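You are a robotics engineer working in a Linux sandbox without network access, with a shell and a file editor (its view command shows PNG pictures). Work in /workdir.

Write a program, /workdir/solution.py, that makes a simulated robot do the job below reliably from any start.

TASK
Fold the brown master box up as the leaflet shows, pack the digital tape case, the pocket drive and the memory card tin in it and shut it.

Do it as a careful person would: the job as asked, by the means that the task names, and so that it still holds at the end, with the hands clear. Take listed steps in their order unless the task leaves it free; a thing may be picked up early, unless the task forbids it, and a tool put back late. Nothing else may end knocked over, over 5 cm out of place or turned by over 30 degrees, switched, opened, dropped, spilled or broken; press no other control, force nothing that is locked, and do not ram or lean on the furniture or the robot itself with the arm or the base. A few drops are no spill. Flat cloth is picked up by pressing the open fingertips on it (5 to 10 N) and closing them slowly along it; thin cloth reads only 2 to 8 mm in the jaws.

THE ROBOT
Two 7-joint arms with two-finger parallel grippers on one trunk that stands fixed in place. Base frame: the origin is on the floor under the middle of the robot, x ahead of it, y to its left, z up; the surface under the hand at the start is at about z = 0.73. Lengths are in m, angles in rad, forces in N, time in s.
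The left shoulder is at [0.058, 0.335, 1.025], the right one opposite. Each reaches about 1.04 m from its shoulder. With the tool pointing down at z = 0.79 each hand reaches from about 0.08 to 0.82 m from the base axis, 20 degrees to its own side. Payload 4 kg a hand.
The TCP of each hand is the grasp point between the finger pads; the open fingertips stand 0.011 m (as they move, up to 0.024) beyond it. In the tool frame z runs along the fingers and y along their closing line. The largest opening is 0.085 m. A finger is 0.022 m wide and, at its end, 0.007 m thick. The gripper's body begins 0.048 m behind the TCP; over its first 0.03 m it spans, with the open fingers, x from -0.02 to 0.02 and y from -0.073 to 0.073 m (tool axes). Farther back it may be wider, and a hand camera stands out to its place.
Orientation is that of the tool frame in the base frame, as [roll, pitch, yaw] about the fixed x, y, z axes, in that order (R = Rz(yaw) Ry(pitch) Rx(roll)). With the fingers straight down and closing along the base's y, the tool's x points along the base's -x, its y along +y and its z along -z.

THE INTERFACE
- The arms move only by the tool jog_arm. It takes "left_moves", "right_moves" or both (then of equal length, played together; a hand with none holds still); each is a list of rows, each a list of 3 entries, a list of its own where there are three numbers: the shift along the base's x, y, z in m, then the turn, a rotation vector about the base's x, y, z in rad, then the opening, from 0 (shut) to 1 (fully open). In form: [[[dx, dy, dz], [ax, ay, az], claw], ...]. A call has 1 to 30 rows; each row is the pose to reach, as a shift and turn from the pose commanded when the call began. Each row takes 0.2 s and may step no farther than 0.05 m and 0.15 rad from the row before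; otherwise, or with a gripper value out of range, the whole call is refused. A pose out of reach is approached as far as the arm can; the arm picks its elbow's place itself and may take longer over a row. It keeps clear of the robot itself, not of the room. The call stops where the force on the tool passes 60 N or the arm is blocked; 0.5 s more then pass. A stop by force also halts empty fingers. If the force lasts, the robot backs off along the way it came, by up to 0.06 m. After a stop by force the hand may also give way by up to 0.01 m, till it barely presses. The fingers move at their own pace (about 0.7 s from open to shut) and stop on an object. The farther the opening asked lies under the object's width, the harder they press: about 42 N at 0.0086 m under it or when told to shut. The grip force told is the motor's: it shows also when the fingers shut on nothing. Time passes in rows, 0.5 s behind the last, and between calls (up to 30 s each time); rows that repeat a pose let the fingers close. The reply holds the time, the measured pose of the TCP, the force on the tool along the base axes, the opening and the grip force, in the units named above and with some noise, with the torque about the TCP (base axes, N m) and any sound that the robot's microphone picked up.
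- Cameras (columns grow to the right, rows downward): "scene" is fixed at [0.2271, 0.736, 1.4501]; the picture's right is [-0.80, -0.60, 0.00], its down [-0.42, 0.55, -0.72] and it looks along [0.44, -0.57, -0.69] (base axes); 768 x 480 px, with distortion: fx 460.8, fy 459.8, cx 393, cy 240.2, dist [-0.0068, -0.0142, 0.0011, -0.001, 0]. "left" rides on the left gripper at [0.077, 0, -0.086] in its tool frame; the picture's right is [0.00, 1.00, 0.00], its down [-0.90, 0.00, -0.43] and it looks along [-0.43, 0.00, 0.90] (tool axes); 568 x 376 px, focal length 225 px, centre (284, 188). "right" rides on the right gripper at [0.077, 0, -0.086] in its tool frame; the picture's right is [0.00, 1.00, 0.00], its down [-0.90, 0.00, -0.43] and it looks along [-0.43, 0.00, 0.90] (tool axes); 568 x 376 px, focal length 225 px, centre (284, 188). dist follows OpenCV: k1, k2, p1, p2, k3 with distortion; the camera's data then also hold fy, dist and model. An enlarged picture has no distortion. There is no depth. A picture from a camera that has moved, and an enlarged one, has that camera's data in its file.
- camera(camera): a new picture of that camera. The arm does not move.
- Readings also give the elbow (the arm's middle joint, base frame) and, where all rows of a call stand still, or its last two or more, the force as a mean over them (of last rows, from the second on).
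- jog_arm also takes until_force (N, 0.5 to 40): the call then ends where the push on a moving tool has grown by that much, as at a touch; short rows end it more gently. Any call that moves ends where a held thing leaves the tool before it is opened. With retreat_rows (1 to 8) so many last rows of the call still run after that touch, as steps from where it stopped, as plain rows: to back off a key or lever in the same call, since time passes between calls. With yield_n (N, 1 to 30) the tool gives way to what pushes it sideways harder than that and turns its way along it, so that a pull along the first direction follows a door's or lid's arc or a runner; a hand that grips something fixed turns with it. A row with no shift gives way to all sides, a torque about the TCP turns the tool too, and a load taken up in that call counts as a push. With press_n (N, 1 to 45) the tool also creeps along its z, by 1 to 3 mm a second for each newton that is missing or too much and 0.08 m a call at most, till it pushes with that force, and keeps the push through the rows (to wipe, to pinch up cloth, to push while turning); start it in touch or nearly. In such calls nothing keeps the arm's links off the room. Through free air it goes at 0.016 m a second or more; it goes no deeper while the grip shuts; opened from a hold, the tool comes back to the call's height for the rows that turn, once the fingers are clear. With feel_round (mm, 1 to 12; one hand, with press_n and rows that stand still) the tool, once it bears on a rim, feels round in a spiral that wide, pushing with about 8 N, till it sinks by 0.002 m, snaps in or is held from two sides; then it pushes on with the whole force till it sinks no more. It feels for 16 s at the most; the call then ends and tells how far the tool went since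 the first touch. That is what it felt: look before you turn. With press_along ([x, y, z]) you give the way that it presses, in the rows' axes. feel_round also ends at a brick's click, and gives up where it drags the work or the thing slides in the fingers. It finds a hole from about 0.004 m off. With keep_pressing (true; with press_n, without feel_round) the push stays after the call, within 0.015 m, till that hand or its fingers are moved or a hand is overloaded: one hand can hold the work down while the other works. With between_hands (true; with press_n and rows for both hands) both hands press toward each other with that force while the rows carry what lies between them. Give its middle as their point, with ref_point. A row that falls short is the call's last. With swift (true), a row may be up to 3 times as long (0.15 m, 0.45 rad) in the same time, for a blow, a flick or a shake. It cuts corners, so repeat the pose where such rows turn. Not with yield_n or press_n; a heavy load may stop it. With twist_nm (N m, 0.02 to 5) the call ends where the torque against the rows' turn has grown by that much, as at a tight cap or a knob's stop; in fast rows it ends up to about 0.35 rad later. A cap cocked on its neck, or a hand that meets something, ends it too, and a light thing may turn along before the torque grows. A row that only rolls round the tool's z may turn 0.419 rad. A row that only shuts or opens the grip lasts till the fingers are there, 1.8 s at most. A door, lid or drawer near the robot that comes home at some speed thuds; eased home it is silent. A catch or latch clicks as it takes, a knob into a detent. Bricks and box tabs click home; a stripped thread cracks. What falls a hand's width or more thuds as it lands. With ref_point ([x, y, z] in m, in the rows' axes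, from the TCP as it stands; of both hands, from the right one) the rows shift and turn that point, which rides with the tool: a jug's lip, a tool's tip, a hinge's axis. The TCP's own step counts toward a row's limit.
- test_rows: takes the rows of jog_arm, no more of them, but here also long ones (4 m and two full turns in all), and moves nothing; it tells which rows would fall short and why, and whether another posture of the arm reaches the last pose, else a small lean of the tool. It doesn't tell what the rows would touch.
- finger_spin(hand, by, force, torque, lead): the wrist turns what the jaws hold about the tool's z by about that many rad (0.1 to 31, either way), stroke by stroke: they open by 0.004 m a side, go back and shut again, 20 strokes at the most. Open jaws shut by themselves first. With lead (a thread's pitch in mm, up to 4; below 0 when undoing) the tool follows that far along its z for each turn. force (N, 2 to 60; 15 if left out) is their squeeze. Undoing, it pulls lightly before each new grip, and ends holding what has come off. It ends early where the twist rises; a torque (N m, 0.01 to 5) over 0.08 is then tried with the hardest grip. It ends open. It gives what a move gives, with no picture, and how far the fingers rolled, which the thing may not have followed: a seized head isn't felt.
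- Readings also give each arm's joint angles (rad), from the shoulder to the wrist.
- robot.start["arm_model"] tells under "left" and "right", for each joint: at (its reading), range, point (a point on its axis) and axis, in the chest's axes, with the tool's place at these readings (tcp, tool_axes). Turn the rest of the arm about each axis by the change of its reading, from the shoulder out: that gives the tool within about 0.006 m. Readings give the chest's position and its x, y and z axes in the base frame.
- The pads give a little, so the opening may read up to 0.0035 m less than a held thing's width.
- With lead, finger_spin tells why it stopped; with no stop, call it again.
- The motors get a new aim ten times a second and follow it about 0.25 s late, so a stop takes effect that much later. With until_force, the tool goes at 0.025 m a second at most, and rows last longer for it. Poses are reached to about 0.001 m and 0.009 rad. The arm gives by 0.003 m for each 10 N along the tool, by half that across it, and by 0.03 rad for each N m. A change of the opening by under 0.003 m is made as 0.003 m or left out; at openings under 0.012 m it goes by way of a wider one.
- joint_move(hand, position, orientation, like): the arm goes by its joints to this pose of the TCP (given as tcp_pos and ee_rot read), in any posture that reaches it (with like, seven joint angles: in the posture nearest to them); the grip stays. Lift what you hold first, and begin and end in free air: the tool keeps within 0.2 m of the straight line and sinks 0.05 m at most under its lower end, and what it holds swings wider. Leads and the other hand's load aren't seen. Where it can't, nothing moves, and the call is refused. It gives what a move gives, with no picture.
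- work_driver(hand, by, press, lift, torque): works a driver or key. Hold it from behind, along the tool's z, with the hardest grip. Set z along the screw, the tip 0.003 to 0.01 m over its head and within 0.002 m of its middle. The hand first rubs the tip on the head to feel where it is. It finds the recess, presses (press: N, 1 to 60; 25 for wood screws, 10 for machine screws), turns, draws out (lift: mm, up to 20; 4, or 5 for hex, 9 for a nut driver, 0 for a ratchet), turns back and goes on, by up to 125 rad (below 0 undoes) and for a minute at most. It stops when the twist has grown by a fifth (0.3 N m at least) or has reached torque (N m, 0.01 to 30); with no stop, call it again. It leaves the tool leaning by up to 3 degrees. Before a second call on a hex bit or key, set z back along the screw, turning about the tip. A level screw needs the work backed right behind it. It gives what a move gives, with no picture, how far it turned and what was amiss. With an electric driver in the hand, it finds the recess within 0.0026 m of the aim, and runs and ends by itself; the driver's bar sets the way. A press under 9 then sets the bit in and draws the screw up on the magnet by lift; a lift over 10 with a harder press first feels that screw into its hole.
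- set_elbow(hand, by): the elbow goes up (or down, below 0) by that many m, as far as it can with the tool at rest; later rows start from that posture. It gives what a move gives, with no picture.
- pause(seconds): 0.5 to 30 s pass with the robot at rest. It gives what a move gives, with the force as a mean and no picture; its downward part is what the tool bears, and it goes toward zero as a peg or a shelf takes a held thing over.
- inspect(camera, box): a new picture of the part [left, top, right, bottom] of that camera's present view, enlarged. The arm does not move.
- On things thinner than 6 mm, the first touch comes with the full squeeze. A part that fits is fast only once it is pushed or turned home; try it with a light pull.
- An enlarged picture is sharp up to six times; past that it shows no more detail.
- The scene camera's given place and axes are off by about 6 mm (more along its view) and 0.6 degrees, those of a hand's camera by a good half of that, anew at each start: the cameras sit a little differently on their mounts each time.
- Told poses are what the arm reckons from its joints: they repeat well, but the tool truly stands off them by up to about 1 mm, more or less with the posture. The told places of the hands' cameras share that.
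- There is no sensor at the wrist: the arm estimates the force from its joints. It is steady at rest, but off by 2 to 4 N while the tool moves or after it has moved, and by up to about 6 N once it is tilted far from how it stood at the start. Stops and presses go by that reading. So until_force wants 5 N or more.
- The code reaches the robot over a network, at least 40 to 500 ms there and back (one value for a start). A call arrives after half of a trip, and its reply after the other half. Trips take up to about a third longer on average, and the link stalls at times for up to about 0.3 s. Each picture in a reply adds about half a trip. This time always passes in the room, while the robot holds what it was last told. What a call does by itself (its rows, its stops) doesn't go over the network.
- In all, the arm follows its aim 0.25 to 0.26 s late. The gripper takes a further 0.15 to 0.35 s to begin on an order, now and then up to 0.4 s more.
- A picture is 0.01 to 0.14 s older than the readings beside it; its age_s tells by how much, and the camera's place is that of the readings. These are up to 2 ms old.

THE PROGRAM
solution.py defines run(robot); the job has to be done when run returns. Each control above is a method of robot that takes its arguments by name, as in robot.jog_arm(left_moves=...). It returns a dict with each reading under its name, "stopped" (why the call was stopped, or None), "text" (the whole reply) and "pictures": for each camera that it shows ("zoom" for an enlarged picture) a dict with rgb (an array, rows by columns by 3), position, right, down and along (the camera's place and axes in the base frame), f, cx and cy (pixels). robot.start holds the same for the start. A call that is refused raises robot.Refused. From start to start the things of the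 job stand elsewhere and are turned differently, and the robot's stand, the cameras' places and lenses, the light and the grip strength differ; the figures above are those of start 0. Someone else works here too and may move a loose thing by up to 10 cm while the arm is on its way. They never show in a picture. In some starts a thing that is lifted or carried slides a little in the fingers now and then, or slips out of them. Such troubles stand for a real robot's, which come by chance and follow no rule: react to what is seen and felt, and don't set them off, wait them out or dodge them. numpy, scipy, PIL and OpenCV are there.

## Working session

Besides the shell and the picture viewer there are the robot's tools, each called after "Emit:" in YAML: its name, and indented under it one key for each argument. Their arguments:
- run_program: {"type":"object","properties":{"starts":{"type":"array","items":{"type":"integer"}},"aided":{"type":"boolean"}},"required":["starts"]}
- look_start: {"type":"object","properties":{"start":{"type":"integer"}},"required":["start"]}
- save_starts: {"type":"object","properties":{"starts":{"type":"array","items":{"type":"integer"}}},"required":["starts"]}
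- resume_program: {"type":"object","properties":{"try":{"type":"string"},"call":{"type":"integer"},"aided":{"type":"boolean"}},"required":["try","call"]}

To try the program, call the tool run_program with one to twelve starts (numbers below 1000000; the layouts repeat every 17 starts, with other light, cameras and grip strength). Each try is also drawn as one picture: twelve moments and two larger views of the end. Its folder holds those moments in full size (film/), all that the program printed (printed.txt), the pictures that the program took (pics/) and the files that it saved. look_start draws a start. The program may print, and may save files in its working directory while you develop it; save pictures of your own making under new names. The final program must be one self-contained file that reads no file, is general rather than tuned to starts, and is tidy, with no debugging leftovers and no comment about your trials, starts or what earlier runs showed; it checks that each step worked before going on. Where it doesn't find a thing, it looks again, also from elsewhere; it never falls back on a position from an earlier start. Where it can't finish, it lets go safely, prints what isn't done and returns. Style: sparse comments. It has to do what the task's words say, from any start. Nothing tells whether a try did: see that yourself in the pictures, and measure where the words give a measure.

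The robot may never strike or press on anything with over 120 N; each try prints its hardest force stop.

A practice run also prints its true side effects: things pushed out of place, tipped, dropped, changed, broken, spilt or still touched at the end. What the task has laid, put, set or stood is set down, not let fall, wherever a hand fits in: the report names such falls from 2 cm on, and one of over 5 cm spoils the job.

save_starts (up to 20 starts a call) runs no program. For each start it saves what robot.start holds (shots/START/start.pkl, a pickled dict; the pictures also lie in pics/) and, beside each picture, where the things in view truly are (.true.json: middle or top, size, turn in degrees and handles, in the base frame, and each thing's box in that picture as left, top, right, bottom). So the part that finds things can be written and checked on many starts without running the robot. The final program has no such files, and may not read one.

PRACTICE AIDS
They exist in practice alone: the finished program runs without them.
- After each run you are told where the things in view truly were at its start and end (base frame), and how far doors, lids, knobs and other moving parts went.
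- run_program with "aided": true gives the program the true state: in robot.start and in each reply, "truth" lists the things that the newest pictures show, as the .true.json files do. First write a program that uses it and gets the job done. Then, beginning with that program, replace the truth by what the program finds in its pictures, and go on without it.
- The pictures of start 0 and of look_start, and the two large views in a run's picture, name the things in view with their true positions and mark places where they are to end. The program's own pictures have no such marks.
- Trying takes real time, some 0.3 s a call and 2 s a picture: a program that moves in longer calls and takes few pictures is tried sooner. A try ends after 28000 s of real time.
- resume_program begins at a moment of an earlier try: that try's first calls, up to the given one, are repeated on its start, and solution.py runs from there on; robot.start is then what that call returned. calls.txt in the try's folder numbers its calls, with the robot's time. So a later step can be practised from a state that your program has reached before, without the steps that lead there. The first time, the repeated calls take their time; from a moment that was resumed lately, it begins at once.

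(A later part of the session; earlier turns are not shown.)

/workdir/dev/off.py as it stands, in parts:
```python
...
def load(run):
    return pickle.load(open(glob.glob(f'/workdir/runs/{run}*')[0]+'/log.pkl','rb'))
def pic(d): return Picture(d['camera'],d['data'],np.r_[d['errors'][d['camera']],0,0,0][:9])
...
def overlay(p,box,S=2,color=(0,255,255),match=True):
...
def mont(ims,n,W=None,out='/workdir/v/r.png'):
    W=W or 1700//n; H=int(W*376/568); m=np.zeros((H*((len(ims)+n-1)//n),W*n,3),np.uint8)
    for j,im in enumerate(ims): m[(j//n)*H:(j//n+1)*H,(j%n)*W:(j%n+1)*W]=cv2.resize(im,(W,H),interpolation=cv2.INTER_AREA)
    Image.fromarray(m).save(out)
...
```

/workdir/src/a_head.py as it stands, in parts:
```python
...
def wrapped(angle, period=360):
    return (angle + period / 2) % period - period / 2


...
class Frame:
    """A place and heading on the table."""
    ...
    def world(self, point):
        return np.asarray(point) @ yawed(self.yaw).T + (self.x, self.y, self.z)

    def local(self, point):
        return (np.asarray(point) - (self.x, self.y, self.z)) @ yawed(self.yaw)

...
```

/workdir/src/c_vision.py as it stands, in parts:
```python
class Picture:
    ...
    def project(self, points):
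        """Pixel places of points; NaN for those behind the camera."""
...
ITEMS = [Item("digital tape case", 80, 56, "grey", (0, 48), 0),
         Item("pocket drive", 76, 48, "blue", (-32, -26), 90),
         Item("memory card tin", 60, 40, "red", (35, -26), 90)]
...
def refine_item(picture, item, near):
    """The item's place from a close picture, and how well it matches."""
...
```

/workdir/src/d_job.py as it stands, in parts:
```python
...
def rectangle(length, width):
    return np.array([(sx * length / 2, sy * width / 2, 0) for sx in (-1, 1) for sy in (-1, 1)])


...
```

Emit:
run_program:
  starts: [16,23,19,18,17,27]
  aided: true

```text
start 16: the program ran to its end; ended at 598 s after 359 calls; force stops 0; side effects: none; picture: runs/065_start16/film.png
truly, at the start (base frame, m): brown master box middle [0.562, 0.14, 0.731], turned 10.0 degrees; digital tape case middle [0.582, -0.15, 0.747], turned 100.0 degrees; brown master box inside top [0.562, 0.141, 0.733], turned 10.0 degrees; pocket drive middle [0.669, -0.134, 0.747], turned 100.0 degrees; memory card tin middle [0.755, -0.118, 0.747], turned 100.0 degrees; brown master box back wall middle [0.543, 0.251, 0.731], turned to -0.0 degrees (shut 90.0, open 0.0); brown master box left back ear middle [0.422, 0.23, 0.731], turned to 0.0 degrees (shut 90.0, open 0.0); brown master box left side middle [0.44, 0.119, 0.731], turned to 0.0 degrees (shut 90.0, open 0.0); masters board middle [0.669, -0.134, 0.734], turned 100.0 degrees; brown master box lid middle [0.524, 0.358, 0.731], turned to 0.0 degrees (shut 90.0, open 0.0); brown master box inner wall middle [0.591, -0.031, 0.731], turned to -0.0 degrees (shut 90.0, open 0.0); brown master box left lid wing middle [0.413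, 0.342, 0.731], turned to 0.0 degrees (shut 90.0, open 0.0); brown master box right back ear middle [0.664, 0.271, 0.731], turned to 0.0 degrees (shut 90.0, open 0.0); brown master box left front ear middle [0.46, 0.008, 0.731], turned to -0.0 degrees (shut 90.0, open 0.0); brown master box wall top middle [0.586, -0.002, 0.731], turned to -0.0 degrees (shut 90.0, open 0.0); brown master box right side middle [0.683, 0.16, 0.731], turned to 0.0 degrees (shut 90.0, open 0.0)
truly, at the end (base frame, m): brown master box wall top middle [0.535, 0.001, 0.784], turned to 92.6 degrees (shut 90.0, open 0.0); brown master box front wall middle [0.535, -0.002, 0.758], turned to 89.5 degrees (shut 90.0, open 0.0); brown master box lid flap middle [0.535, 0.009, 0.762], turned to 87.3 degrees (shut 90.0, open 0.0); brown master box inner wall middle [0.535, 0.005, 0.758], turned to 86.6 degrees (shut 90.0, open 0.0); masters board middle [0.669, -0.134, 0.734], turned 100.0 degrees; brown master box back wall middle [0.536, 0.172, 0.758], turned to 87.6 degrees (shut 90.0, open 0.0); brown master box lid middle [0.535, 0.092, 0.785], turned to 92.4 degrees (shut 90.0, open 0.0); brown master box right lid wing middle [0.627, 0.088, 0.764], turned to 91.5 degrees (shut 90.0, open 0.0); brown master box left lid wing middle [0.444, 0.089, 0.764], turned to 90.9 degrees (shut 90.0, open 0.0); brown master box right side middle [0.632, 0.084, 0.758], turned to 89.7 degrees (shut 90.0, open 0.0); brown master box left side middle [0.439, 0.085, 0.758], turned to 89.7 degrees (shut 90.0, open 0.0); yellow choir t-shirt middle [0.73, -0.354, 0.763], its own corners (two of the hem, then the upper outer ends) [[0.664, -0.357, 0.731], [0.72, -0.359, 0.731], [0.758, -0.453, 0.731], [0.672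, -0.276, 0.736]], the middle of its top edge [0.812, -0.36, 0.732], 20% lying open; master box leaflet middle [0.912, 0.205, 0.863], turned -97.0 degrees
truly, parts that move: brown master box back wall turns from 90 (shut) to 0 (open) degrees: -0 at the start, -1.6 to 90.5 on the way, 87.6 at the end; brown master box left back ear turns from 90 (shut) to 0 (open) degrees: 0 at the start, -20.4 to 142.2 on the way, 90 at the end; brown master box left side turns from 90 (shut) to 0 (open) degrees: 0 at the start, 0 to 143.6 on the way, 89.7 at the end; brown master box lid turns from 90 (shut) to 0 (open) degrees: 0 at the start, -0.9 to 92.4 on the way, 92.4 at the end; brown master box inner wall turns from 90 (shut) to 0 (open) degrees: -0 at the start, -0.5 to 124.6 on the way, 86.6 at the end; brown master box left lid wing turns from 90 (shut) to 0 (open) degrees: 0 at the start, 0 to 155.2 on the way, 90.9 at the end; brown master box right back ear turns from 90 (shut) to 0 (open) degrees: 0 at the start, -13 to 142.8 on the way, 89.5 at the end; brown master box left front ear turns from 90 (shut) to 0 (open) degrees: -0 at the start, -20.4 to 142.9 on the way, 89.6 at the end
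  share 0.88 n 2720 wrong 0 [0] c16 F3 ; [1] c27 F17 542,167,1.5; RS 81/82 LS 85/84 [2] c66 F14 ; RFE 83/84 RBE 85/84 LBE 85/83 LFE 83/84 [3] c117 F5 ; IW 24/28 [4] c142 F12 ; F26 ! 169  click, click F29 [5] c173 F32 ; [6] c195 F14 ; RLW 94/92 LLW 93/92 LF 50/52 [7] c252 F14 ; [8] c266 F6 536,89,-0.4; s0.69 s0.70 s0.65  digi q0.84  digi q0.85 [9] c289 F5 ;  pock q0.89  pock q0.88 [10] c305 F4 ;  memo q0.81  memo q0.81 [11] c321 F5 ;  lid 89+94 [12] c352 F13 535,85,-0.2;END FW=90 WT=93 IW=87 BW=88 L=92 LF=87 LS=90 LLW=91 LFE=90 LBE=90 RS=90 RLW=92 RFE=90 RBE=90

start 23: the program ran to its end; ended at 608 s after 369 calls; force stops 0; side effects: none; picture: runs/065_start23/film.png
truly, at the start (base frame, m): brown master box middle [0.66, 0.211, 0.731], turned 20.0 degrees; digital tape case middle [0.524, -0.097, 0.747], turned 88.0 degrees; brown master box inside top [0.66, 0.213, 0.733], turned 20.0 degrees; pocket drive middle [0.612, -0.1, 0.747], turned 88.0 degrees; memory card tin middle [0.7, -0.103, 0.747], turned 88.0 degrees; brown master box left back ear middle [0.506, 0.275, 0.731], turned to 0.0 degrees (shut 90.0, open 0.0); brown master box back wall middle [0.622, 0.318, 0.731], turned to -0.0 degrees (shut 90.0, open 0.0); brown master box left side middle [0.545, 0.169, 0.731], turned to 0.0 degrees (shut 90.0, open 0.0); brown master box left lid wing middle [0.478, 0.384, 0.731], turned to 0.0 degrees (shut 90.0, open 0.0); brown master box lid middle [0.585, 0.419, 0.731], turned to 0.0 degrees (shut 90.0, open 0.0); brown master box right back ear middle [0.738, 0.359, 0.731], turned to 0.0 degrees (shut 90.0, open 0.0); brown master box right lid wing middle [0.689, 0.461, 0.731], turned to 0.0 degrees (shut 90.0, open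 0.0); brown master box right side middle [0.776, 0.253, 0.731], turned to 0.0 degrees (shut 90.0, open 0.0); brown master box left front ear middle [0.583, 0.063, 0.731], turned to -0.0 degrees (shut 90.0, open 0.0); brown master box front wall middle [0.699, 0.105, 0.731], turned to -0.0 degrees (shut 90.0, open 0.0); brown master box lid flap middle [0.549, 0.516, 0.731], turned to 0.0 degrees (shut 90.0, open 0.0)
truly, at the end (base frame, m): brown master box wall top middle [0.542, 0.005, 0.784], turned to 91.4 degrees (shut 90.0, open 0.0); masters board middle [0.612, -0.1, 0.734], turned 88.0 degrees; brown master box front wall middle [0.542, 0.002, 0.758], turned to 89.5 degrees (shut 90.0, open 0.0); brown master box inner wall middle [0.542, 0.009, 0.758], turned to 87.8 degrees (shut 90.0, open 0.0); brown master box lid flap middle [0.542, 0.013, 0.762], turned to 87.2 degrees (shut 90.0, open 0.0); brown master box back wall middle [0.543, 0.176, 0.758], turned to 87.6 degrees (shut 90.0, open 0.0); brown master box lid middle [0.542, 0.096, 0.784], turned to 92.6 degrees (shut 90.0, open 0.0); brown master box right lid wing middle [0.634, 0.092, 0.764], turned to 90.5 degrees (shut 90.0, open 0.0); brown master box left lid wing middle [0.45, 0.093, 0.764], turned to 89.7 degrees (shut 90.0, open 0.0); brown master box right side middle [0.639, 0.088, 0.758], turned to 89.6 degrees (shut 90.0, open 0.0); brown master box left side middle [0.445, 0.089, 0.758], turned to 89.6 degrees (shut 90.0, open 0.0); yellow choir t-shirt middle [0.83, -0.354, 0.763], its own corners (two of the hem, then the upper outer ends) [[0.764, -0.357, 0.731], [0.82, -0.359, 0.731], [0.858, -0.453, 0.731], [0.772, -0.276, 0.736]], the middle of its top edge [0.912, -0.36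, 0.732], 20% lying open
truly, parts that move: brown master box left back ear turns from 90 (shut) to 0 (open) degrees: 0 at the start, -17.2 to 143.2 on the way, 90 at the end; brown master box back wall turns from 90 (shut) to 0 (open) degrees: -0 at the start, -1.1 to 90.5 on the way, 87.6 at the end; brown master box left side turns from 90 (shut) to 0 (open) degrees: 0 at the start, 0 to 142.4 on the way, 89.6 at the end; brown master box left lid wing turns from 90 (shut) to 0 (open) degrees: 0 at the start, -0.2 to 153.2 on the way, 89.7 at the end; brown master box lid turns from 90 (shut) to 0 (open) degrees: 0 at the start, -1.1 to 92.6 on the way, 92.6 at the end; brown master box right back ear turns from 90 (shut) to 0 (open) degrees: 0 at the start, -17.8 to 142.6 on the way, 89.5 at the end; brown master box right lid wing turns from 90 (shut) to 0 (open) degrees: 0 at the start, 0 to 154.8 on the way, 90.5 at the end; brown master box right side turns from 90 (shut) to 0 (open) degrees: 0 at the start, 0 to 142.7 on the way, 89.6 at the end
  share 0.86 n 2619 wrong 0 [0] c16 F3 ; [1] c44 F15 543,205,0.2; RS 83/83 ! 71 LT  LS 83/83 [2] c81 F14 ; RFE 83/84 RBE 84/84 LBE 85/84 LFE 84/84 [3] c132 F3 ; IW 27/28 [4] c157 F13 ; F26 ! 182  click, click F29 [5] c186 F34 ; [6] c204 F5 ; RLW 93/91 ! 231 LT  LLW 91/90 LF 50/53 [7] c259 F13 ; [8] c273 F3 543,93,-0.4; s0.69 s0.74 s0.68  digi q0.74  digi q0.83 [9] c296 F5 ;  pock q0.84  pock q0.83 [10] c314 F3 ;  memo q0.79  memo q0.79 [11] c330 F3 ;  lid 88+91 [12] c362 F14 542,88,-0.4;END FW=90 WT=91 IW=88 BW=88 L=93 LF=87 LS=90 LLW=90 LFE=90 LBE=90 RS=90 RLW=90 RFE=90 RBE=90

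start 19: the program ran to its end; ended at 621 s after 361 calls; force stops 0; side effects: none; picture: runs/065_start19/film.png
truly, at the start (base frame, m): brown master box middle [0.515, 0.08, 0.731], turned -26.0 degrees; digital tape case middle [0.421, -0.223, 0.747], turned 90.0 degrees; brown master box inside top [0.516, 0.082, 0.733], turned -26.0 degrees; pocket drive middle [0.509, -0.223, 0.747], turned 90.0 degrees; memory card tin middle [0.597, -0.224, 0.747], turned 90.0 degrees; brown master box left side middle [0.404, 0.134, 0.731], turned to 0.0 degrees (shut 90.0, open 0.0); brown master box left front ear middle [0.355, 0.033, 0.731], turned to -0.0 degrees (shut 90.0, open 0.0); brown master box front wall middle [0.466, -0.022, 0.731], turned to -0.0 degrees (shut 90.0, open 0.0); masters board middle [0.509, -0.223, 0.734], turned 90.0 degrees; brown master box wall top middle [0.453, -0.048, 0.731], turned to -0.0 degrees (shut 90.0, open 0.0); brown master box left back ear middle [0.453, 0.235, 0.731], turned to 0.0 degrees (shut 90.0, open 0.0); brown master box back wall middle [0.564, 0.182, 0.731], turned to -0.0 degrees (shut 90.0, open 0.0); brown master box inner wall middle [0.44, -0.075, 0.731], turned to -0.0 degrees (shut 90.0, open 0.0); brown master box right side middle [0.626, 0.027, 0.731], turned to 0.0 degrees (shut 90.0, open 0.0); brown master box right front ear middle [0.577, -0.075, 0.731], turned to -0.0 degrees (shut 90.0, open 0.0); brown master box right back ear middle [0.675, 0.128, 0.731], turned to 0.0 degrees (shut 90.0, open 0.0)
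truly, at the end (base frame, m): brown master box wall top middle [0.5, 0.005, 0.785], turned to 90.0 degrees (shut 90.0, open 0.0); masters board middle [0.509, -0.223, 0.734], turned 90.0 degrees; brown master box front wall middle [0.5, 0.002, 0.758], turned to 89.5 degrees (shut 90.0, open 0.0); brown master box lid flap middle [0.5, 0.014, 0.762], turned to 87.2 degrees (shut 90.0, open 0.0); brown master box inner wall middle [0.5, 0.009, 0.758], turned to 89.2 degrees (shut 90.0, open 0.0); brown master box back wall middle [0.501, 0.177, 0.758], turned to 87.6 degrees (shut 90.0, open 0.0); brown master box left back ear middle [0.433, 0.172, 0.758], turned to 89.5 degrees (shut 90.0, open 0.0); brown master box lid middle [0.5, 0.096, 0.784], turned to 92.5 degrees (shut 90.0, open 0.0); brown master box left lid wing middle [0.409, 0.093, 0.764], turned to 90.9 degrees (shut 90.0, open 0.0); brown master box right lid wing middle [0.592, 0.092, 0.764], turned to 89.9 degrees (shut 90.0, open 0.0); brown master box left side middle [0.404, 0.089, 0.758], turned to 89.4 degrees (shut 90.0, open 0.0); brown master box right side middle [0.597, 0.089, 0.758], turned to 89.4 degrees (shut 90.0, open 0.0); yellow choir t-shirt middle [0.68, -0.404, 0.763], its own corners (two of the hem, then the upper outer ends) [[0.614, -0.407, 0.731], [0.67, -0.409, 0.731], [0.708, -0.503, 0.731], [0.622, -0.326, 0.736]], the middle of its top edge [0.762, -0.41, 0.732], 20% lying open; orange record cloth middle [0.678, 0.663, 0.75], its own corners [[0.665, 0.655, 0.731], [0.605, 0.59, 0.736], [0.745, 0.6, 0.731], [0.72, 0.738, 0.731]], 29% lying open
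truly, parts that move: brown master box left side turns from 90 (shut) to 0 (open) degrees: 0 at the start, 0 to 144.7 on the way, 89.4 at the end; brown master box left front ear turns from 90 (shut) to 0 (open) degrees: -0 at the start, -23.5 to 143.2 on the way, 89.6 at the end; brown master box front wall turns from 90 (shut) to 0 (open) degrees: -0 at the start, -2 to 90.8 on the way, 89.5 at the end; brown master box wall top turns from 90 (shut) to 0 (open) degrees: -0 at the start, -0.1 to 91.3 on the way, 90 at the end; brown master box left back ear turns from 90 (shut) to 0 (open) degrees: 0 at the start, -23.5 to 143.6 on the way, 89.5 at the end; brown master box back wall turns from 90 (shut) to 0 (open) degrees: -0 at the start, -1.7 to 90.5 on the way, 87.6 at the end; brown master box inner wall turns from 90 (shut) to 0 (open) degrees: -0 at the start, -0 to 123 on the way, 89.2 at the end; brown master box right side turns from 90 (shut) to 0 (open) degrees: 0 at the start, 0 to 143.1 on the way, 89.4 at the end
  share 0.90 n 2748 wrong 0 [0] c16 F2 ; [1] c34 F20 500,171,0.1; RS 83/84 LS 87/85 [2] c73 F13 ; RFE 84/84 RBE 84/84 LBE 85/84 LFE 84/84 [3] c126 F5 ; IW 28/29 [4] c151 F13 ; F26 ! 177  click, click F28 [5] c182 F31 ; [6] c200 F2 ; RLW 92/91 LLW 92/92 LF 48/51 [7] c257 F13 ; [8] c271 F6 499,91,-0.0; s0.67 s0.72 s0.57  digi q0.81  digi q0.87 [9] c294 F5 ;  pock q0.89  pock q0.88 [10] c310 F3 ;  memo q0.86  memo q0.82 [11] c326 F2 ;  lid 90+87 [12] c354 F14 499,91,-0.2;END FW=90 WT=90 IW=89 BW=88 L=92 LF=87 LS=89 LLW=91 LFE=90 LBE=90 RS=89 RLW=90 RFE=90 RBE=90

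start 18: the program ran to its end; ended at 672 s after 362 calls; force stops 0; side effects: none; picture: runs/065_start18/film.png
truly, at the start (base frame, m): brown master box middle [0.62, 0.192, 0.731], turned 1.0 degrees; digital tape case middle [0.686, -0.133, 0.747], turned -92.0 degrees; brown master box inside top [0.62, 0.193, 0.733], turned 1.0 degrees; pocket drive middle [0.598, -0.129, 0.747], turned -92.0 degrees; memory card tin middle [0.51, -0.125, 0.747], turned -92.0 degrees; brown master box left side middle [0.497, 0.189, 0.731], turned to 0.0 degrees (shut 90.0, open 0.0); brown master box left back ear middle [0.495, 0.302, 0.731], turned to 0.0 degrees (shut 90.0, open 0.0); brown master box left front ear middle [0.499, 0.077, 0.731], turned to -0.0 degrees (shut 90.0, open 0.0); masters board middle [0.598, -0.129, 0.734], turned -92.0 degrees; brown master box back wall middle [0.618, 0.305, 0.731], turned to -0.0 degrees (shut 90.0, open 0.0); brown master box front wall middle [0.622, 0.078, 0.731], turned to -0.0 degrees (shut 90.0, open 0.0); brown master box wall top middle [0.623, 0.048, 0.731], turned to -0.0 degrees (shut 90.0, open 0.0); brown master box left lid wing middle [0.504, 0.414, 0.731], turned to 0.0 degrees (shut 90.0, open 0.0); brown master box inner wall middle [0.623, 0.019, 0.731], turned to -0.0 degrees (shut 90.0, open 0.0); brown master box right side middle [0.743, 0.194, 0.731], turned to 0.0 degrees (shut 90.0, open 0.0); brown master box lid middle [0.616, 0.413, 0.731], turned to 0.0 degrees (shut 90.0, open 0.0)
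truly, at the end (base frame, m): brown master box wall top middle [0.498, 0.0, 0.785], turned to 89.7 degrees (shut 90.0, open 0.0); masters board middle [0.598, -0.129, 0.734], turned -92.0 degrees; brown master box front wall middle [0.498, -0.003, 0.758], turned to 89.5 degrees (shut 90.0, open 0.0); brown master box inner wall middle [0.498, 0.004, 0.758], turned to 89.5 degrees (shut 90.0, open 0.0); brown master box lid flap middle [0.499, 0.009, 0.761], turned to 87.0 degrees (shut 90.0, open 0.0); brown master box back wall middle [0.5, 0.172, 0.758], turned to 87.6 degrees (shut 90.0, open 0.0); brown master box lid middle [0.499, 0.091, 0.784], turned to 92.7 degrees (shut 90.0, open 0.0); brown master box right lid wing middle [0.591, 0.087, 0.763], turned to 90.6 degrees (shut 90.0, open 0.0); brown master box left lid wing middle [0.408, 0.089, 0.763], turned to 90.6 degrees (shut 90.0, open 0.0); brown master box right side middle [0.596, 0.083, 0.758], turned to 89.4 degrees (shut 90.0, open 0.0); brown master box left side middle [0.403, 0.085, 0.758], turned to 89.4 degrees (shut 90.0, open 0.0); yellow choir t-shirt middle [0.78, -0.354, 0.763], its own corners (two of the hem, then the upper outer ends) [[0.714, -0.357, 0.731], [0.77, -0.359, 0.731], [0.808, -0.453, 0.731], [0.722, -0.276, 0.736]], the middle of its top edge [0.862, -0.36, 0.732], 20% lying open
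truly, parts that move: brown master box left side turns from 90 (shut) to 0 (open) degrees: 0 at the start, 0 to 143.8 on the way, 89.4 at the end; brown master box left back ear turns from 90 (shut) to 0 (open) degrees: 0 at the start, -20.9 to 142.9 on the way, 90 at the end; brown master box left front ear turns from 90 (shut) to 0 (open) degrees: -0 at the start, -21 to 142.5 on the way, 89.6 at the end; brown master box back wall turns from 90 (shut) to 0 (open) degrees: -0 at the start, -1 to 90.5 on the way, 87.6 at the end; brown master box front wall turns from 90 (shut) to 0 (open) degrees: -0 at the start, -0.3 to 90.8 on the way, 89.5 at the end; brown master box wall top turns from 90 (shut) to 0 (open) degrees: -0 at the start, -0.1 to 91 on the way, 89.7 at the end; brown master box left lid wing turns from 90 (shut) to 0 (open) degrees: 0 at the start, 0 to 154.4 on the way, 90.6 at the end; brown master box inner wall turns from 90 (shut) to 0 (open) degrees: -0 at the start, -0 to 124.5 on the way, 89.5 at the end
  share 0.89 n 2710 wrong 0 [0] c16 F5 ; [1] c37 F14 500,174,0.3; RS 83/83 ! 64 LT  LS 85/84 [2] c74 F12 ; RFE 84/84 RBE 84/84 LBE 85/84 LFE 84/84 [3] c125 F6 ; IW 28/29 [4] c150 F16 ; ! 174  click, click F26 [5] c178 F30 ; [6] c196 F5 ; RLW 93/91 ! 223 LT  LLW 92/91 LF 51/53 [7] c251 F12 ; [8] c265 F6 500,89,-0.6; s0.68 s0.67 s0.71  digi q0.73  digi q0.86 [9] c288 F3 ;  pock q0.80  pock q0.86 [10] c306 F3 ;  memo q0.79  memo q0.78 [11] c324 F4 ;  lid 90+88 [12] c355 F14 500,85,-0.8;END FW=90 WT=90 IW=90 BW=88 L=93 LF=87 LS=89 LLW=91 LFE=90 LBE=90 RS=89 RLW=91 RFE=90 RBE=90

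start 17: the program ran to its end; ended at 694 s after 426 calls; force stops 0; side effects: none; picture: runs/065_start17/film.png
truly, at the start (base frame, m): brown master box middle [0.611, 0.201, 0.731], turned 4.0 degrees; digital tape case middle [0.696, -0.064, 0.747], turned 86.0 degrees; brown master box inside top [0.611, 0.202, 0.733], turned 4.0 degrees; pocket drive middle [0.784, -0.07, 0.747], turned 86.0 degrees; memory card tin middle [0.872, -0.077, 0.747], turned 86.0 degrees; brown master box left back ear middle [0.481, 0.305, 0.731], turned to 0.0 degrees (shut 90.0, open 0.0); brown master box left side middle [0.489, 0.192, 0.731], turned to 0.0 degrees (shut 90.0, open 0.0); brown master box inner wall middle [0.623, 0.029, 0.731], turned to -0.0 degrees (shut 90.0, open 0.0); brown master box back wall middle [0.604, 0.314, 0.731], turned to -0.0 degrees (shut 90.0, open 0.0); brown master box left lid wing middle [0.484, 0.417, 0.731], turned to 0.0 degrees (shut 90.0, open 0.0); brown master box left front ear middle [0.496, 0.08, 0.731], turned to -0.0 degrees (shut 90.0, open 0.0); brown master box wall top middle [0.621, 0.058, 0.731], turned to -0.0 degrees (shut 90.0, open 0.0); brown master box lid middle [0.597, 0.422, 0.731], turned to 0.0 degrees (shut 90.0, open 0.0); brown master box front wall middle [0.619, 0.088, 0.731], turned to -0.0 degrees (shut 90.0, open 0.0); masters board middle [0.784, -0.07, 0.734], turned 86.0 degrees; brown master box right back ear middle [0.727, 0.321, 0.731], turned to 0.0 degrees (shut 90.0, open 0.0)
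truly, at the end (base frame, m): brown master box wall top middle [0.552, 0.038, 0.784], turned to 91.7 degrees (shut 90.0, open 0.0); brown master box front wall middle [0.552, 0.034, 0.758], turned to 89.5 degrees (shut 90.0, open 0.0); brown master box inner wall middle [0.552, 0.041, 0.758], turned to 87.6 degrees (shut 90.0, open 0.0); brown master box lid flap middle [0.552, 0.046, 0.76], turned to 86.5 degrees (shut 90.0, open 0.0); brown master box back wall middle [0.555, 0.209, 0.758], turned to 87.7 degrees (shut 90.0, open 0.0); brown master box lid middle [0.554, 0.128, 0.783], turned to 93.2 degrees (shut 90.0, open 0.0); brown master box right lid wing middle [0.645, 0.124, 0.763], turned to 90.8 degrees (shut 90.0, open 0.0); brown master box right side middle [0.65, 0.12, 0.758], turned to 89.5 degrees (shut 90.0, open 0.0); brown master box left lid wing middle [0.462, 0.126, 0.763], turned to 90.8 degrees (shut 90.0, open 0.0); brown master box left side middle [0.457, 0.122, 0.758], turned to 89.5 degrees (shut 90.0, open 0.0); masters board middle [0.784, -0.07, 0.734], turned 86.0 degrees; yellow choir t-shirt middle [0.83, -0.304, 0.763], its own corners (two of the hem, then the upper outer ends) [[0.764, -0.307, 0.731], [0.82, -0.309, 0.731], [0.858, -0.403, 0.731], [0.772, -0.226, 0.736]], the middle of its top edge [0.912, -0.31, 0.732], 20% lying open; master box leaflet middle [0.946, 0.243, 0.863], turned -87.0 degrees
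truly, parts that move: brown master box left back ear turns from 90 (shut) to 0 (open) degrees: 0 at the start, -20.4 to 140.6 on the way, 90 at the end; brown master box left side turns from 90 (shut) to 0 (open) degrees: 0 at the start, 0 to 143.6 on the way, 89.5 at the end; brown master box inner wall turns from 90 (shut) to 0 (open) degrees: -0 at the start, -0 to 121.8 on the way, 87.6 at the end; brown master box back wall turns from 90 (shut) to 0 (open) degrees: -0 at the start, -2.3 to 90.5 on the way, 87.7 at the end; brown master box left lid wing turns from 90 (shut) to 0 (open) degrees: 0 at the start, 0 to 154.9 on the way, 90.8 at the end; brown master box left front ear turns from 90 (shut) to 0 (open) degrees: -0 at the start, -20.5 to 143.2 on the way, 90 at the end; brown master box wall top turns from 90 (shut) to 0 (open) degrees: -0 at the start, -0.1 to 92.1 on the way, 91.7 at the end; brown master box lid turns from 90 (shut) to 0 (open) degrees: 0 at the start, -1.5 to 93.2 on the way, 93.2 at the end
  share 0.81 n 2451 wrong 0 [0] c16 F2 ; [1] c34 F14 529,205,0.3; RS 83/83 ! 61 LT  LS 84/84 [2] c71 F12 ; RFE 83/84 RBE 83/83 LBE 83/82 LFE 84/84 [3] c122 F4 ; IW 28/28 [4] c147 F14 ; ! 171  click, click F28 [5] c175 F30 ; [6] c193 F3 ; RLW 93/91 ! 220 LT  LLW 92/91 LF 50/52 [7] c248 F12 ; [8] c262 F3 554,128,-0.2; s0.66 s0.73 s0.67  digi q0.81 ! 276 LT   digi q0.77  digi q0.88 [9] c294 F4 ;  pock q0.91  pock q0.83  pock q0.79  pock q0.88  pock q0.76  pock q0.84 [10] c345 F4 ;  memo q0.88  memo q0.85  memo q0.81  memo q0.79 [11] c388 F3 ;  lid 91+87 [12] c419 F13 553,122,-0.9;END FW=90 WT=92 IW=88 BW=88 L=93 LF=86 LS=90 LLW=91 LFE=90 LBE=90 RS=90 RLW=91 RFE=90 RBE=90

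start 27: the program ran to its end; ended at 644 s after 360 calls; force stops 0; side effects: none; picture: runs/065_start27/film.png
truly, at the start (base frame, m): brown master box middle [0.601, 0.247, 0.731], turned -31.0 degrees; digital tape case middle [0.573, -0.197, 0.747], turned -171.0 degrees; brown master box inside top [0.602, 0.249, 0.733], turned -31.0 degrees; pocket drive middle [0.56, -0.11, 0.747], turned -171.0 degrees; memory card tin middle [0.546, -0.023, 0.747], turned -171.0 degrees; masters board middle [0.56, -0.11, 0.734], turned -171.0 degrees; brown master box left side middle [0.496, 0.312, 0.731], turned to 0.0 degrees (shut 90.0, open 0.0); brown master box left back ear middle [0.555, 0.408, 0.731], turned to 0.0 degrees (shut 90.0, open 0.0); brown master box back wall middle [0.66, 0.344, 0.731], turned to -0.0 degrees (shut 90.0, open 0.0); brown master box left front ear middle [0.437, 0.216, 0.731], turned to -0.0 degrees (shut 90.0, open 0.0); brown master box front wall middle [0.542, 0.151, 0.731], turned to -0.0 degrees (shut 90.0, open 0.0); brown master box left lid wing middle [0.622, 0.498, 0.731], turned to 0.0 degrees (shut 90.0, open 0.0); brown master box wall top middle [0.526, 0.125, 0.731], turned to -0.0 degrees (shut 90.0, open 0.0); brown master box lid middle [0.717, 0.436, 0.731], turned to 0.0 degrees (shut 90.0, open 0.0); yellow choir t-shirt middle [0.78, -0.254, 0.763], its own corners (two of the hem, then the upper outer ends) [[0.714, -0.257, 0.731], [0.77, -0.259, 0.731], [0.808, -0.353, 0.731], [0.722, -0.176, 0.736]], the middle of its top edge [0.862, -0.26, 0.732], 20% lying open; brown master box right side middle [0.706, 0.183, 0.731], turned to 0.0 degrees (shut 90.0, open 0.0)
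truly, at the end (base frame, m): brown master box wall top middle [0.498, 0.077, 0.784], turned to 91.0 degrees (shut 90.0, open 0.0); masters board middle [0.56, -0.11, 0.734], turned -171.0 degrees; brown master box front wall middle [0.498, 0.074, 0.758], turned to 89.5 degrees (shut 90.0, open 0.0); brown master box lid flap middle [0.498, 0.085, 0.765], turned to 87.9 degrees (shut 90.0, open 0.0); brown master box inner wall middle [0.498, 0.081, 0.758], turned to 88.2 degrees (shut 90.0, open 0.0); brown master box back wall middle [0.502, 0.248, 0.758], turned to 87.5 degrees (shut 90.0, open 0.0); brown master box lid middle [0.5, 0.168, 0.786], turned to 91.7 degrees (shut 90.0, open 0.0); brown master box right lid wing middle [0.592, 0.162, 0.765], turned to 91.0 degrees (shut 90.0, open 0.0); brown master box right side middle [0.597, 0.158, 0.758], turned to 89.4 degrees (shut 90.0, open 0.0); brown master box left lid wing middle [0.408, 0.166, 0.765], turned to 90.2 degrees (shut 90.0, open 0.0); brown master box left side middle [0.403, 0.163, 0.758], turned to 89.4 degrees (shut 90.0, open 0.0); yellow choir t-shirt middle [0.78, -0.254, 0.763], its own corners (two of the hem, then the upper outer ends) [[0.714, -0.257, 0.731], [0.77, -0.259, 0.731], [0.808, -0.353, 0.731], [0.722, -0.176, 0.736]], the middle of its top edge [0.862, -0.26, 0.732], 20% lying open
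truly, parts that move: brown master box left side turns from 90 (shut) to 0 (open) degrees: 0 at the start, 0 to 142.6 on the way, 89.4 at the end; brown master box left back ear turns from 90 (shut) to 0 (open) degrees: 0 at the start, -17.7 to 142.8 on the way, 89.4 at the end; brown master box back wall turns from 90 (shut) to 0 (open) degrees: -0 at the start, -0.5 to 90.5 on the way, 87.5 at the end; brown master box left front ear turns from 90 (shut) to 0 (open) degrees: -0 at the start, -17.8 to 140.6 on the way, 89.6 at the end; brown master box front wall turns from 90 (shut) to 0 (open) degrees: -0 at the start, -2.8 to 91.4 on the way, 89.5 at the end; brown master box left lid wing turns from 90 (shut) to 0 (open) degrees: 0 at the start, 0 to 154 on the way, 90.2 at the end; brown master box wall top turns from 90 (shut) to 0 (open) degrees: -0 at the start, -0.1 to 91.3 on the way, 91 at the end; brown master box lid turns from 90 (shut) to 0 (open) degrees: 0 at the start, -1.1 to 91.7 on the way, 91.7 at the end
  share 0.90 n 2613 wrong 0 [0] c17 F2 ; [1] c39 F16 504,272,-1.2; RS 83/82 ! 62 LT  LS 84/84 [2] c72 F12 ; RFE 81/82 RBE 82/83 LBE 83/84 LFE 82/82 [3] c123 F4 ; IW 25/27 [4] c148 F14 ; ! 172  click, click F31 [5] c176 F31 ; [6] c196 F7 ; RLW 95/92 ! 223 LT  LLW 93/91 LF 47/52 [7] c251 F13 ; [8] c265 F3 499,167,-0.7; s0.71 s0.70 s0.74  digi q0.86  digi q0.86 [9] c288 F6 ;  pock q0.87  pock q0.86 [10] c306 F5 ;  memo q0.79  memo q0.82 [11] c324 F4 ;  lid 90+90 [12] c353 F14 502,162,-1.4;END FW=90 WT=91 IW=88 BW=88 L=92 LF=88 LS=89 LLW=90 LFE=90 LBE=89 RS=89 RLW=91 RFE=90 RBE=89
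```

```bash
cd /workdir; cat > dev/t16.py <<'E'
exec(open('/workdir/dev/off.py').read())
import re
for r in sorted(glob.glob('/workdir/runs/0[5-9]*_start*')+glob.glob('/workdir/runs/1*_start*')):
    if not any(r.split('/')[-1].startswith(a) for a in sys.argv[1:]) or not os.path.exists(r+'/log.pkl'): continue
    L=pickle.load(open(r+'/log.pkl','rb')); out=[]; last={}
    for d in L:
        for n in ('digital tape case','pocket drive','memory card tin','masters board','master box leaflet'):
            t=d['truth'].get(n)
            if not t: continue
            p=np.array(t['centre'])*1e3
            if n in last and np.linalg.norm(p-last[n])>4 and p[2]<760: out.append('%s:%s@%d(%s) %s/%.0f'%(n[:4],d['tag'],d['call'],d['fn'][1][:4],np.round(p).astype(int).tolist(),t.get('yaw',0)))
            if p[2]<760 or n not in last: last[n]=p
    print(r.split('/')[-1],' '.join(out))
E
python dev/t16.py 053 054 058 065
```

```text
053_start0 
053_start15 
053_start5 digi:pack0@259(pack) [499, 171, 741]/180 pock:pack1@275(pack) [469, 98, 741]/89 memo:pack2@291(pack) [536, 99, 741]/89
053_start9 digi:pack0@269(pack) [648, -224, 738]/-74 digi:pack0@282(pack) [545, 165, 741]/-1 pock:pack1@309(pack) [644, -222, 738]/-75 pock:pack1@324(pack) [513, 93, 741]/-91 memo:pack2@340(pack) [581, 92, 741]/-91
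054_start0 digi:pack0@284(pack) [558, 176, 741]/179 pock:pack1@312(pack) [661, -205, 738]/86 pock:pack1@327(pack) [524, 102, 741]/88 memo:pack2@358(sear) [657, -205, 738]/89 memo:pack2@377(pack) [591, 98, 741]/88
054_start15 digi:pack0@284(pack) [533, 217, 741]/-1 pock:pack1@300(pack) [505, 145, 741]/-90 memo:pack2@316(pack) [571, 144, 741]/-91
054_start3 digi:pack0@278(pack) [510, 171, 741]/180 pock:pack1@296(pack) [480, 102, 741]/89 memo:pack2@312(pack) [547, 100, 741]/89
054_start4 digi:pack0@275(pack) [546, 133, 741]/179 pock:pack1@291(pack) [516, 62, 741]/91 memo:pack2@320(pack) [646, -337, 738]/82 memo:pack2@329(pack) [639, -332, 738]/85 memo:pack2@342(pack) [584, 61, 741]/90
054_start6 digi:roll_front@275(<mod) [520, -92, 747]/90
054_start7 digi:pack0@272(pack) [553, 134, 741]/179 pock:pack1@288(pack) [522, 67, 741]/88 memo:pack2@304(pack) [589, 63, 741]/89
058_start10 digi:pack0@375(pack) [497, 212, 741]/180 pock:pack1@384(pack) [575, -160, 747]/-172 pock:pack1@399(pack) [465, 143, 741]/89 memo:pack2@415(pack) [533, 141, 741]/90
058_start11 digi:pack0@340(pack) [532, 136, 741]/0 pock:pack1@358(pack) [505, 63, 741]/-90 memo:pack2@374(pack) [571, 64, 741]/-91
058_start12 digi:pack0@287(pack) [542, 145, 741]/-1 pock:pack1@305(pack) [510, 76, 741]/-92 memo:pack2@323(pack) [576, 73, 741]/-91
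058_start13 digi:pack0@359(pack) [544, 136, 741]/0 pock:pack1@375(pack) [514, 66, 741]/-90 memo:pack2@391(pack) [580, 65, 741]/-90
058_start14 digi:pack0@328(pack) [551, 179, 741]/-180 pock:pack1@346(pack) [521, 108, 741]/89 memo:pack2@362(pack) [588, 107, 741]/90
058_start8 digi:pack0@381(pack) [533, 136, 741]/0 pock:pack1@397(pack) [502, 65, 741]/-90 memo:pack2@413(pack) [568, 64, 741]/-90
065_start16 digi:pack0@288(pack) [533, 138, 741]/179 pock:pack1@304(pack) [504, 65, 741]/90 memo:pack2@320(pack) [572, 64, 741]/90
065_start17 digi:pack0@293(pack) [554, 177, 741]/180 pock:pack1@312(pack) [814, -62, 747]/85 pock:pack1@329(pack) [664, -205, 738]/85 pock:pack1@344(pack) [523, 103, 741]/90 memo:pack2@372(pack) [661, -205, 738]/87 memo:pack2@387(pack) [590, 102, 741]/90
065_start18 digi:pack0@287(pack) [499, 137, 741]/-1 pock:pack1@305(pack) [468, 66, 741]/-91 memo:pack2@323(pack) [534, 65, 741]/-91
065_start19 digi:pack0@293(pack) [497, 140, 741]/180 pock:pack1@309(pack) [467, 65, 741]/91 memo:pack2@325(pack) [535, 66, 741]/90
065_start23 digi:pack0@295(pack) [541, 142, 741]/-179 pock:pack1@313(pack) [511, 68, 741]/90 memo:pack2@329(pack) [579, 68, 741]/89
065_start27 digi:pack0@287(pack) [496, 217, 741]/180 pock:pack1@305(pack) [466, 146, 741]/89 memo:pack2@323(pack) [535, 145, 741]/89 memo:shut@339(clos) [534, 141, 741]/89
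```

```bash
cd /workdir; python - <<'E'
exec(open('/workdir/dev/off.py').read())
for run in ('058_start10','065_start17'):
    for d in load(run):
        if d['tag'] in('pack1',) or d['tag']=='pack0' and d['fn'][0]=='find':
            t=d['truth'].get('pocket drive')
            print(run[-2:],d['call'],d['camera'][0],d['fn'][0][:6],np.round(np.array(d['data']['position'])*1e3),t and (np.round(np.array(t['centre'])*1e3),t['yaw']))
E
sed -n 376,386p runs/058_start10/calls.txt
```

```text
10 362 r find [ 496. -216.  937.] (array([ 560., -110.,  747.]), -171.0)
10 375 r find [500. 288. 934.] (array([ 560., -110.,  747.]), -171.0)
10 378 r find [ 485. -130.  937.] (array([ 560., -110.,  747.]), -171.0)
10 384 r find [ 486. -124.  936.] (array([ 575., -160.,  747.]), -172.0)
10 386 r find [ 503. -175.  937.] (array([ 575., -160.,  747.]), -172.0)
10 393 r look [467. 213. 919.] (array([467., 139., 821.]), 90.0)
10 399 r find [389. 140. 935.] (array([465., 143., 741.]), 89.0)
17 271 r find [695.  13. 936.] (array([784., -70., 747.]), 86.0)
17 280 r find [700.  12. 936.] (array([784., -70., 747.]), 86.0)
17 293 r find [553. 253. 934.] (array([784., -70., 747.]), 86.0)
17 296 r find [840. -69. 950.] (array([784., -70., 747.]), 86.0)
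17 299 r look_a [ 569.   20. 1067.] (array([784., -70., 747.]), 86.0)
17 300 s look_a [ 315.  803. 1439.] (array([784., -70., 747.]), 86.0)
17 302 r look_a [ 660.  -50. 1065.] (array([784., -70., 747.]), 86.0)
17 303 s look_a [ 315.  803. 1439.] (array([784., -70., 747.]), 86.0)
17 305 r find [682. -67. 922.] (array([784., -70., 747.]), 86.0)
17 312 r find [837. -75. 950.] (array([814., -62., 747.]), 85.0)
17 314 r find [855. -64. 955.] (array([814., -62., 747.]), 85.0)
17 321 r look [ 705. -206.  928.] (array([ 664., -205.,  813.]), 85.0)
17 322 l look [ 632.  555. 1066.] (array([ 664., -205.,  813.]), 85.0)
17 323 s look [ 315.  803. 1439.] (array([ 664., -205.,  813.]), 85.0)
17 329 r find [ 670. -126.  930.] (array([ 664., -205.,  738.]), 85.0)
17 336 r look [522. 181. 920.] (array([521., 103., 820.]), 90.0)
17 337 l look [ 632.  556. 1066.] (array([521., 103., 820.]), 90.0)
17 338 s look [ 315.  803. 1439.] (array([521., 103., 820.]), 90.0)
17 344 r find [445. 104. 934.] (array([523., 103., 741.]), 90.0)
376 685.5 s pause
377 689.1 s jog_arm
378 689.4 s camera
379 691.2 s jog_arm
380 692.8 s jog_arm
381 694.4 s jog_arm
382 696.0 s jog_arm
383 697.6 s jog_arm
384 697.9 s camera
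385 699.6 s jog_arm
386 699.8 s camera
```

```bash
cd /workdir; cat > dev/t17.py <<'E'
exec(open('/workdir/dev/off.py').read())
ims=[]
for run in sys.argv[1:]:
    for d in load(run):
        if d['tag'][:4]=='pack' and d['camera']=='right' and d['fn'][:2]==['look','put'] or d['tag'][:4]=='pack' and d['camera']=='right' and 'put' in d['fn']:
            it=ITEMS[int(d['tag'][4])]; t=d['truth'].get(it.name)
            if not t: continue
            c=np.array(t['centre'])*1e3; p=pic(d)
            near=Frame(c[0]+6,c[1]-5,t['yaw']+2,c[2]-8)
            f,q=refine_item(p,it,near); e=Frame(c[0],c[1],t['yaw'],c[2]).local((f.x,f.y,c[2]))
            print(run[-7:],d['call'],it.name[:4],'q%.2f'%q,np.round(e[:2],1),'%.1f'%wrapped(f.yaw-t['yaw'],180),end=' | ')
            im=overlay(p,None)
            px=p.project(Frame(f.x,f.y,f.yaw,f.z+16).world(rectangle(it.length,it.width)[[0,1,3,2]]))
            cv2.polylines(im,[np.round((px+.5)*2).astype(np.int32)],True,(0,255,255),1); ims.append(im)
    print()
mont(ims[:9],3,W=520)
E
python dev/t17.py 065_start17 065_start16 065_start23 058_start10 058_start14
```

```text
start17 287 digi q0.44 [-4.  -0.1] 0.5 | start17 321 pock q0.64 [0. 0.] -1.0 | start17 336 pock q0.62 [-3. -0.] -1.0 | start17 364 memo q0.80 [1. 0.] 0.0 | start17 379 memo q0.52 [-2. -0.] 0.5 | 
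start16 282 digi q0.39 [-4.  -0.1] 0.5 | start16 298 pock q0.61 [-4. -0.] -1.0 | start16 314 memo q0.53 [-2. -0.] 0.5 | 
start23 289 digi q0.32 [-4.  -0.1] -1.0 | start23 305 pock q0.57 [-2. -0.] -1.0 | start23 323 memo q0.55 [-2. -0.] 2.0 | 
start10 369 digi q0.31 [-4. -0.] -1.0 | start10 393 pock q0.68 [-3. -0.] -1.0 | start10 409 memo q0.63 [-1. -0.] 0.5 | 
start14 322 digi q0.42 [-5. -0.] -1.0 | start14 338 pock q0.69 [-3.  1.] 0.5 | start14 356 memo q0.69 [-2.  1.] 2.0 | 
```

View /workdir/v/r.png

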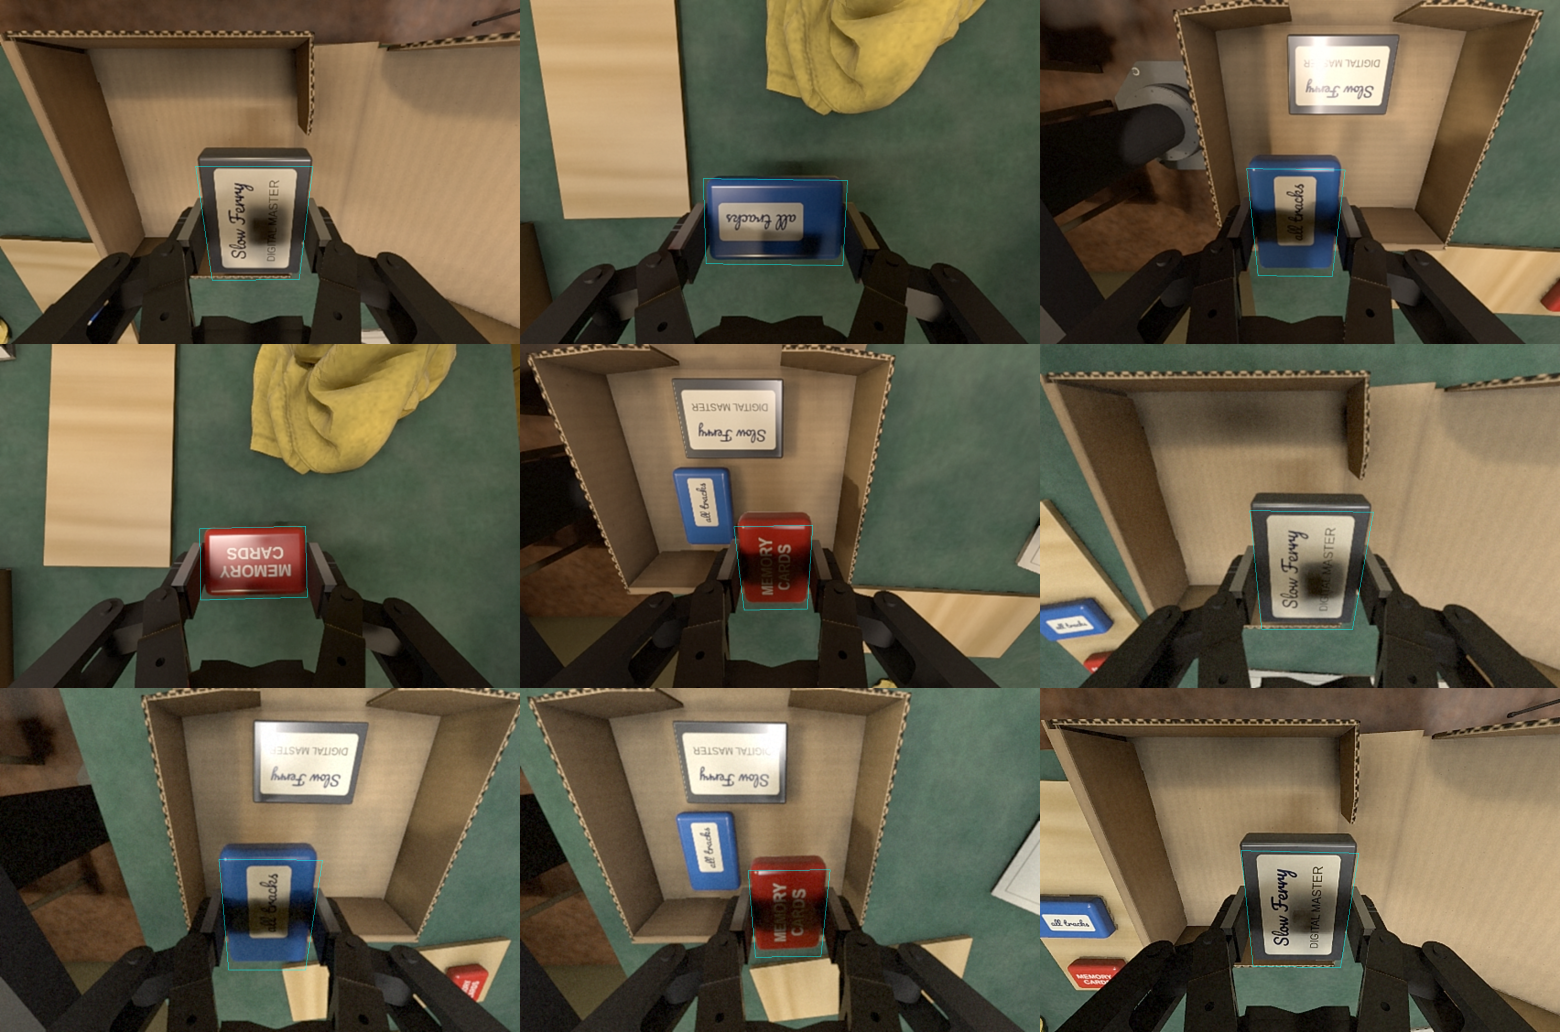

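```bash
cd /workdir; python - <<'E'
import pickle,numpy as np
np.set_printoptions(precision=1,suppress=True,linewidth=200)
J=[]
for k in range(34):
    s=pickle.load(open(f'shots/{k}/start.pkl','rb'))
    for h in ('left','right'):
        j=np.array(s[h+'_joint angles']); ok=j[1]>0>j[2] and j[6]>1.5
        J.append([ok,*j,*s[h+'_tcp_pos']])
        if not ok: print(k,h,j,np.array(s[h+'_tcp_pos']))
J=np.array(J); G=J[J[:,0]>0]; print(G.min(0),G.max(0))
E
```

```text
5 left [ 0.3  0.6  0.8  1.4 -0.4  1.3 -2.7] [0.6 0.4 1. ]
12 left [ 2.4 -0.8  1.4  1.6  0.8  1.6  2.2] [0.5 0.3 1. ]
15 left [ 0.6  0.6  1.   1.4 -0.5  1.4 -2.7] [0.5 0.3 1. ]
27 left [ 0.5  0.5  0.8  1.5 -0.4  1.3 -2.8] [0.5 0.3 1. ]
[ 1.  -0.9  0.3 -1.6  1.2  0.1  1.2  2.3  0.4 -0.3  1. ] [ 1.   0.3  0.9 -0.4  1.6  0.8  1.6  2.8  0.6  0.3  1.1]
```

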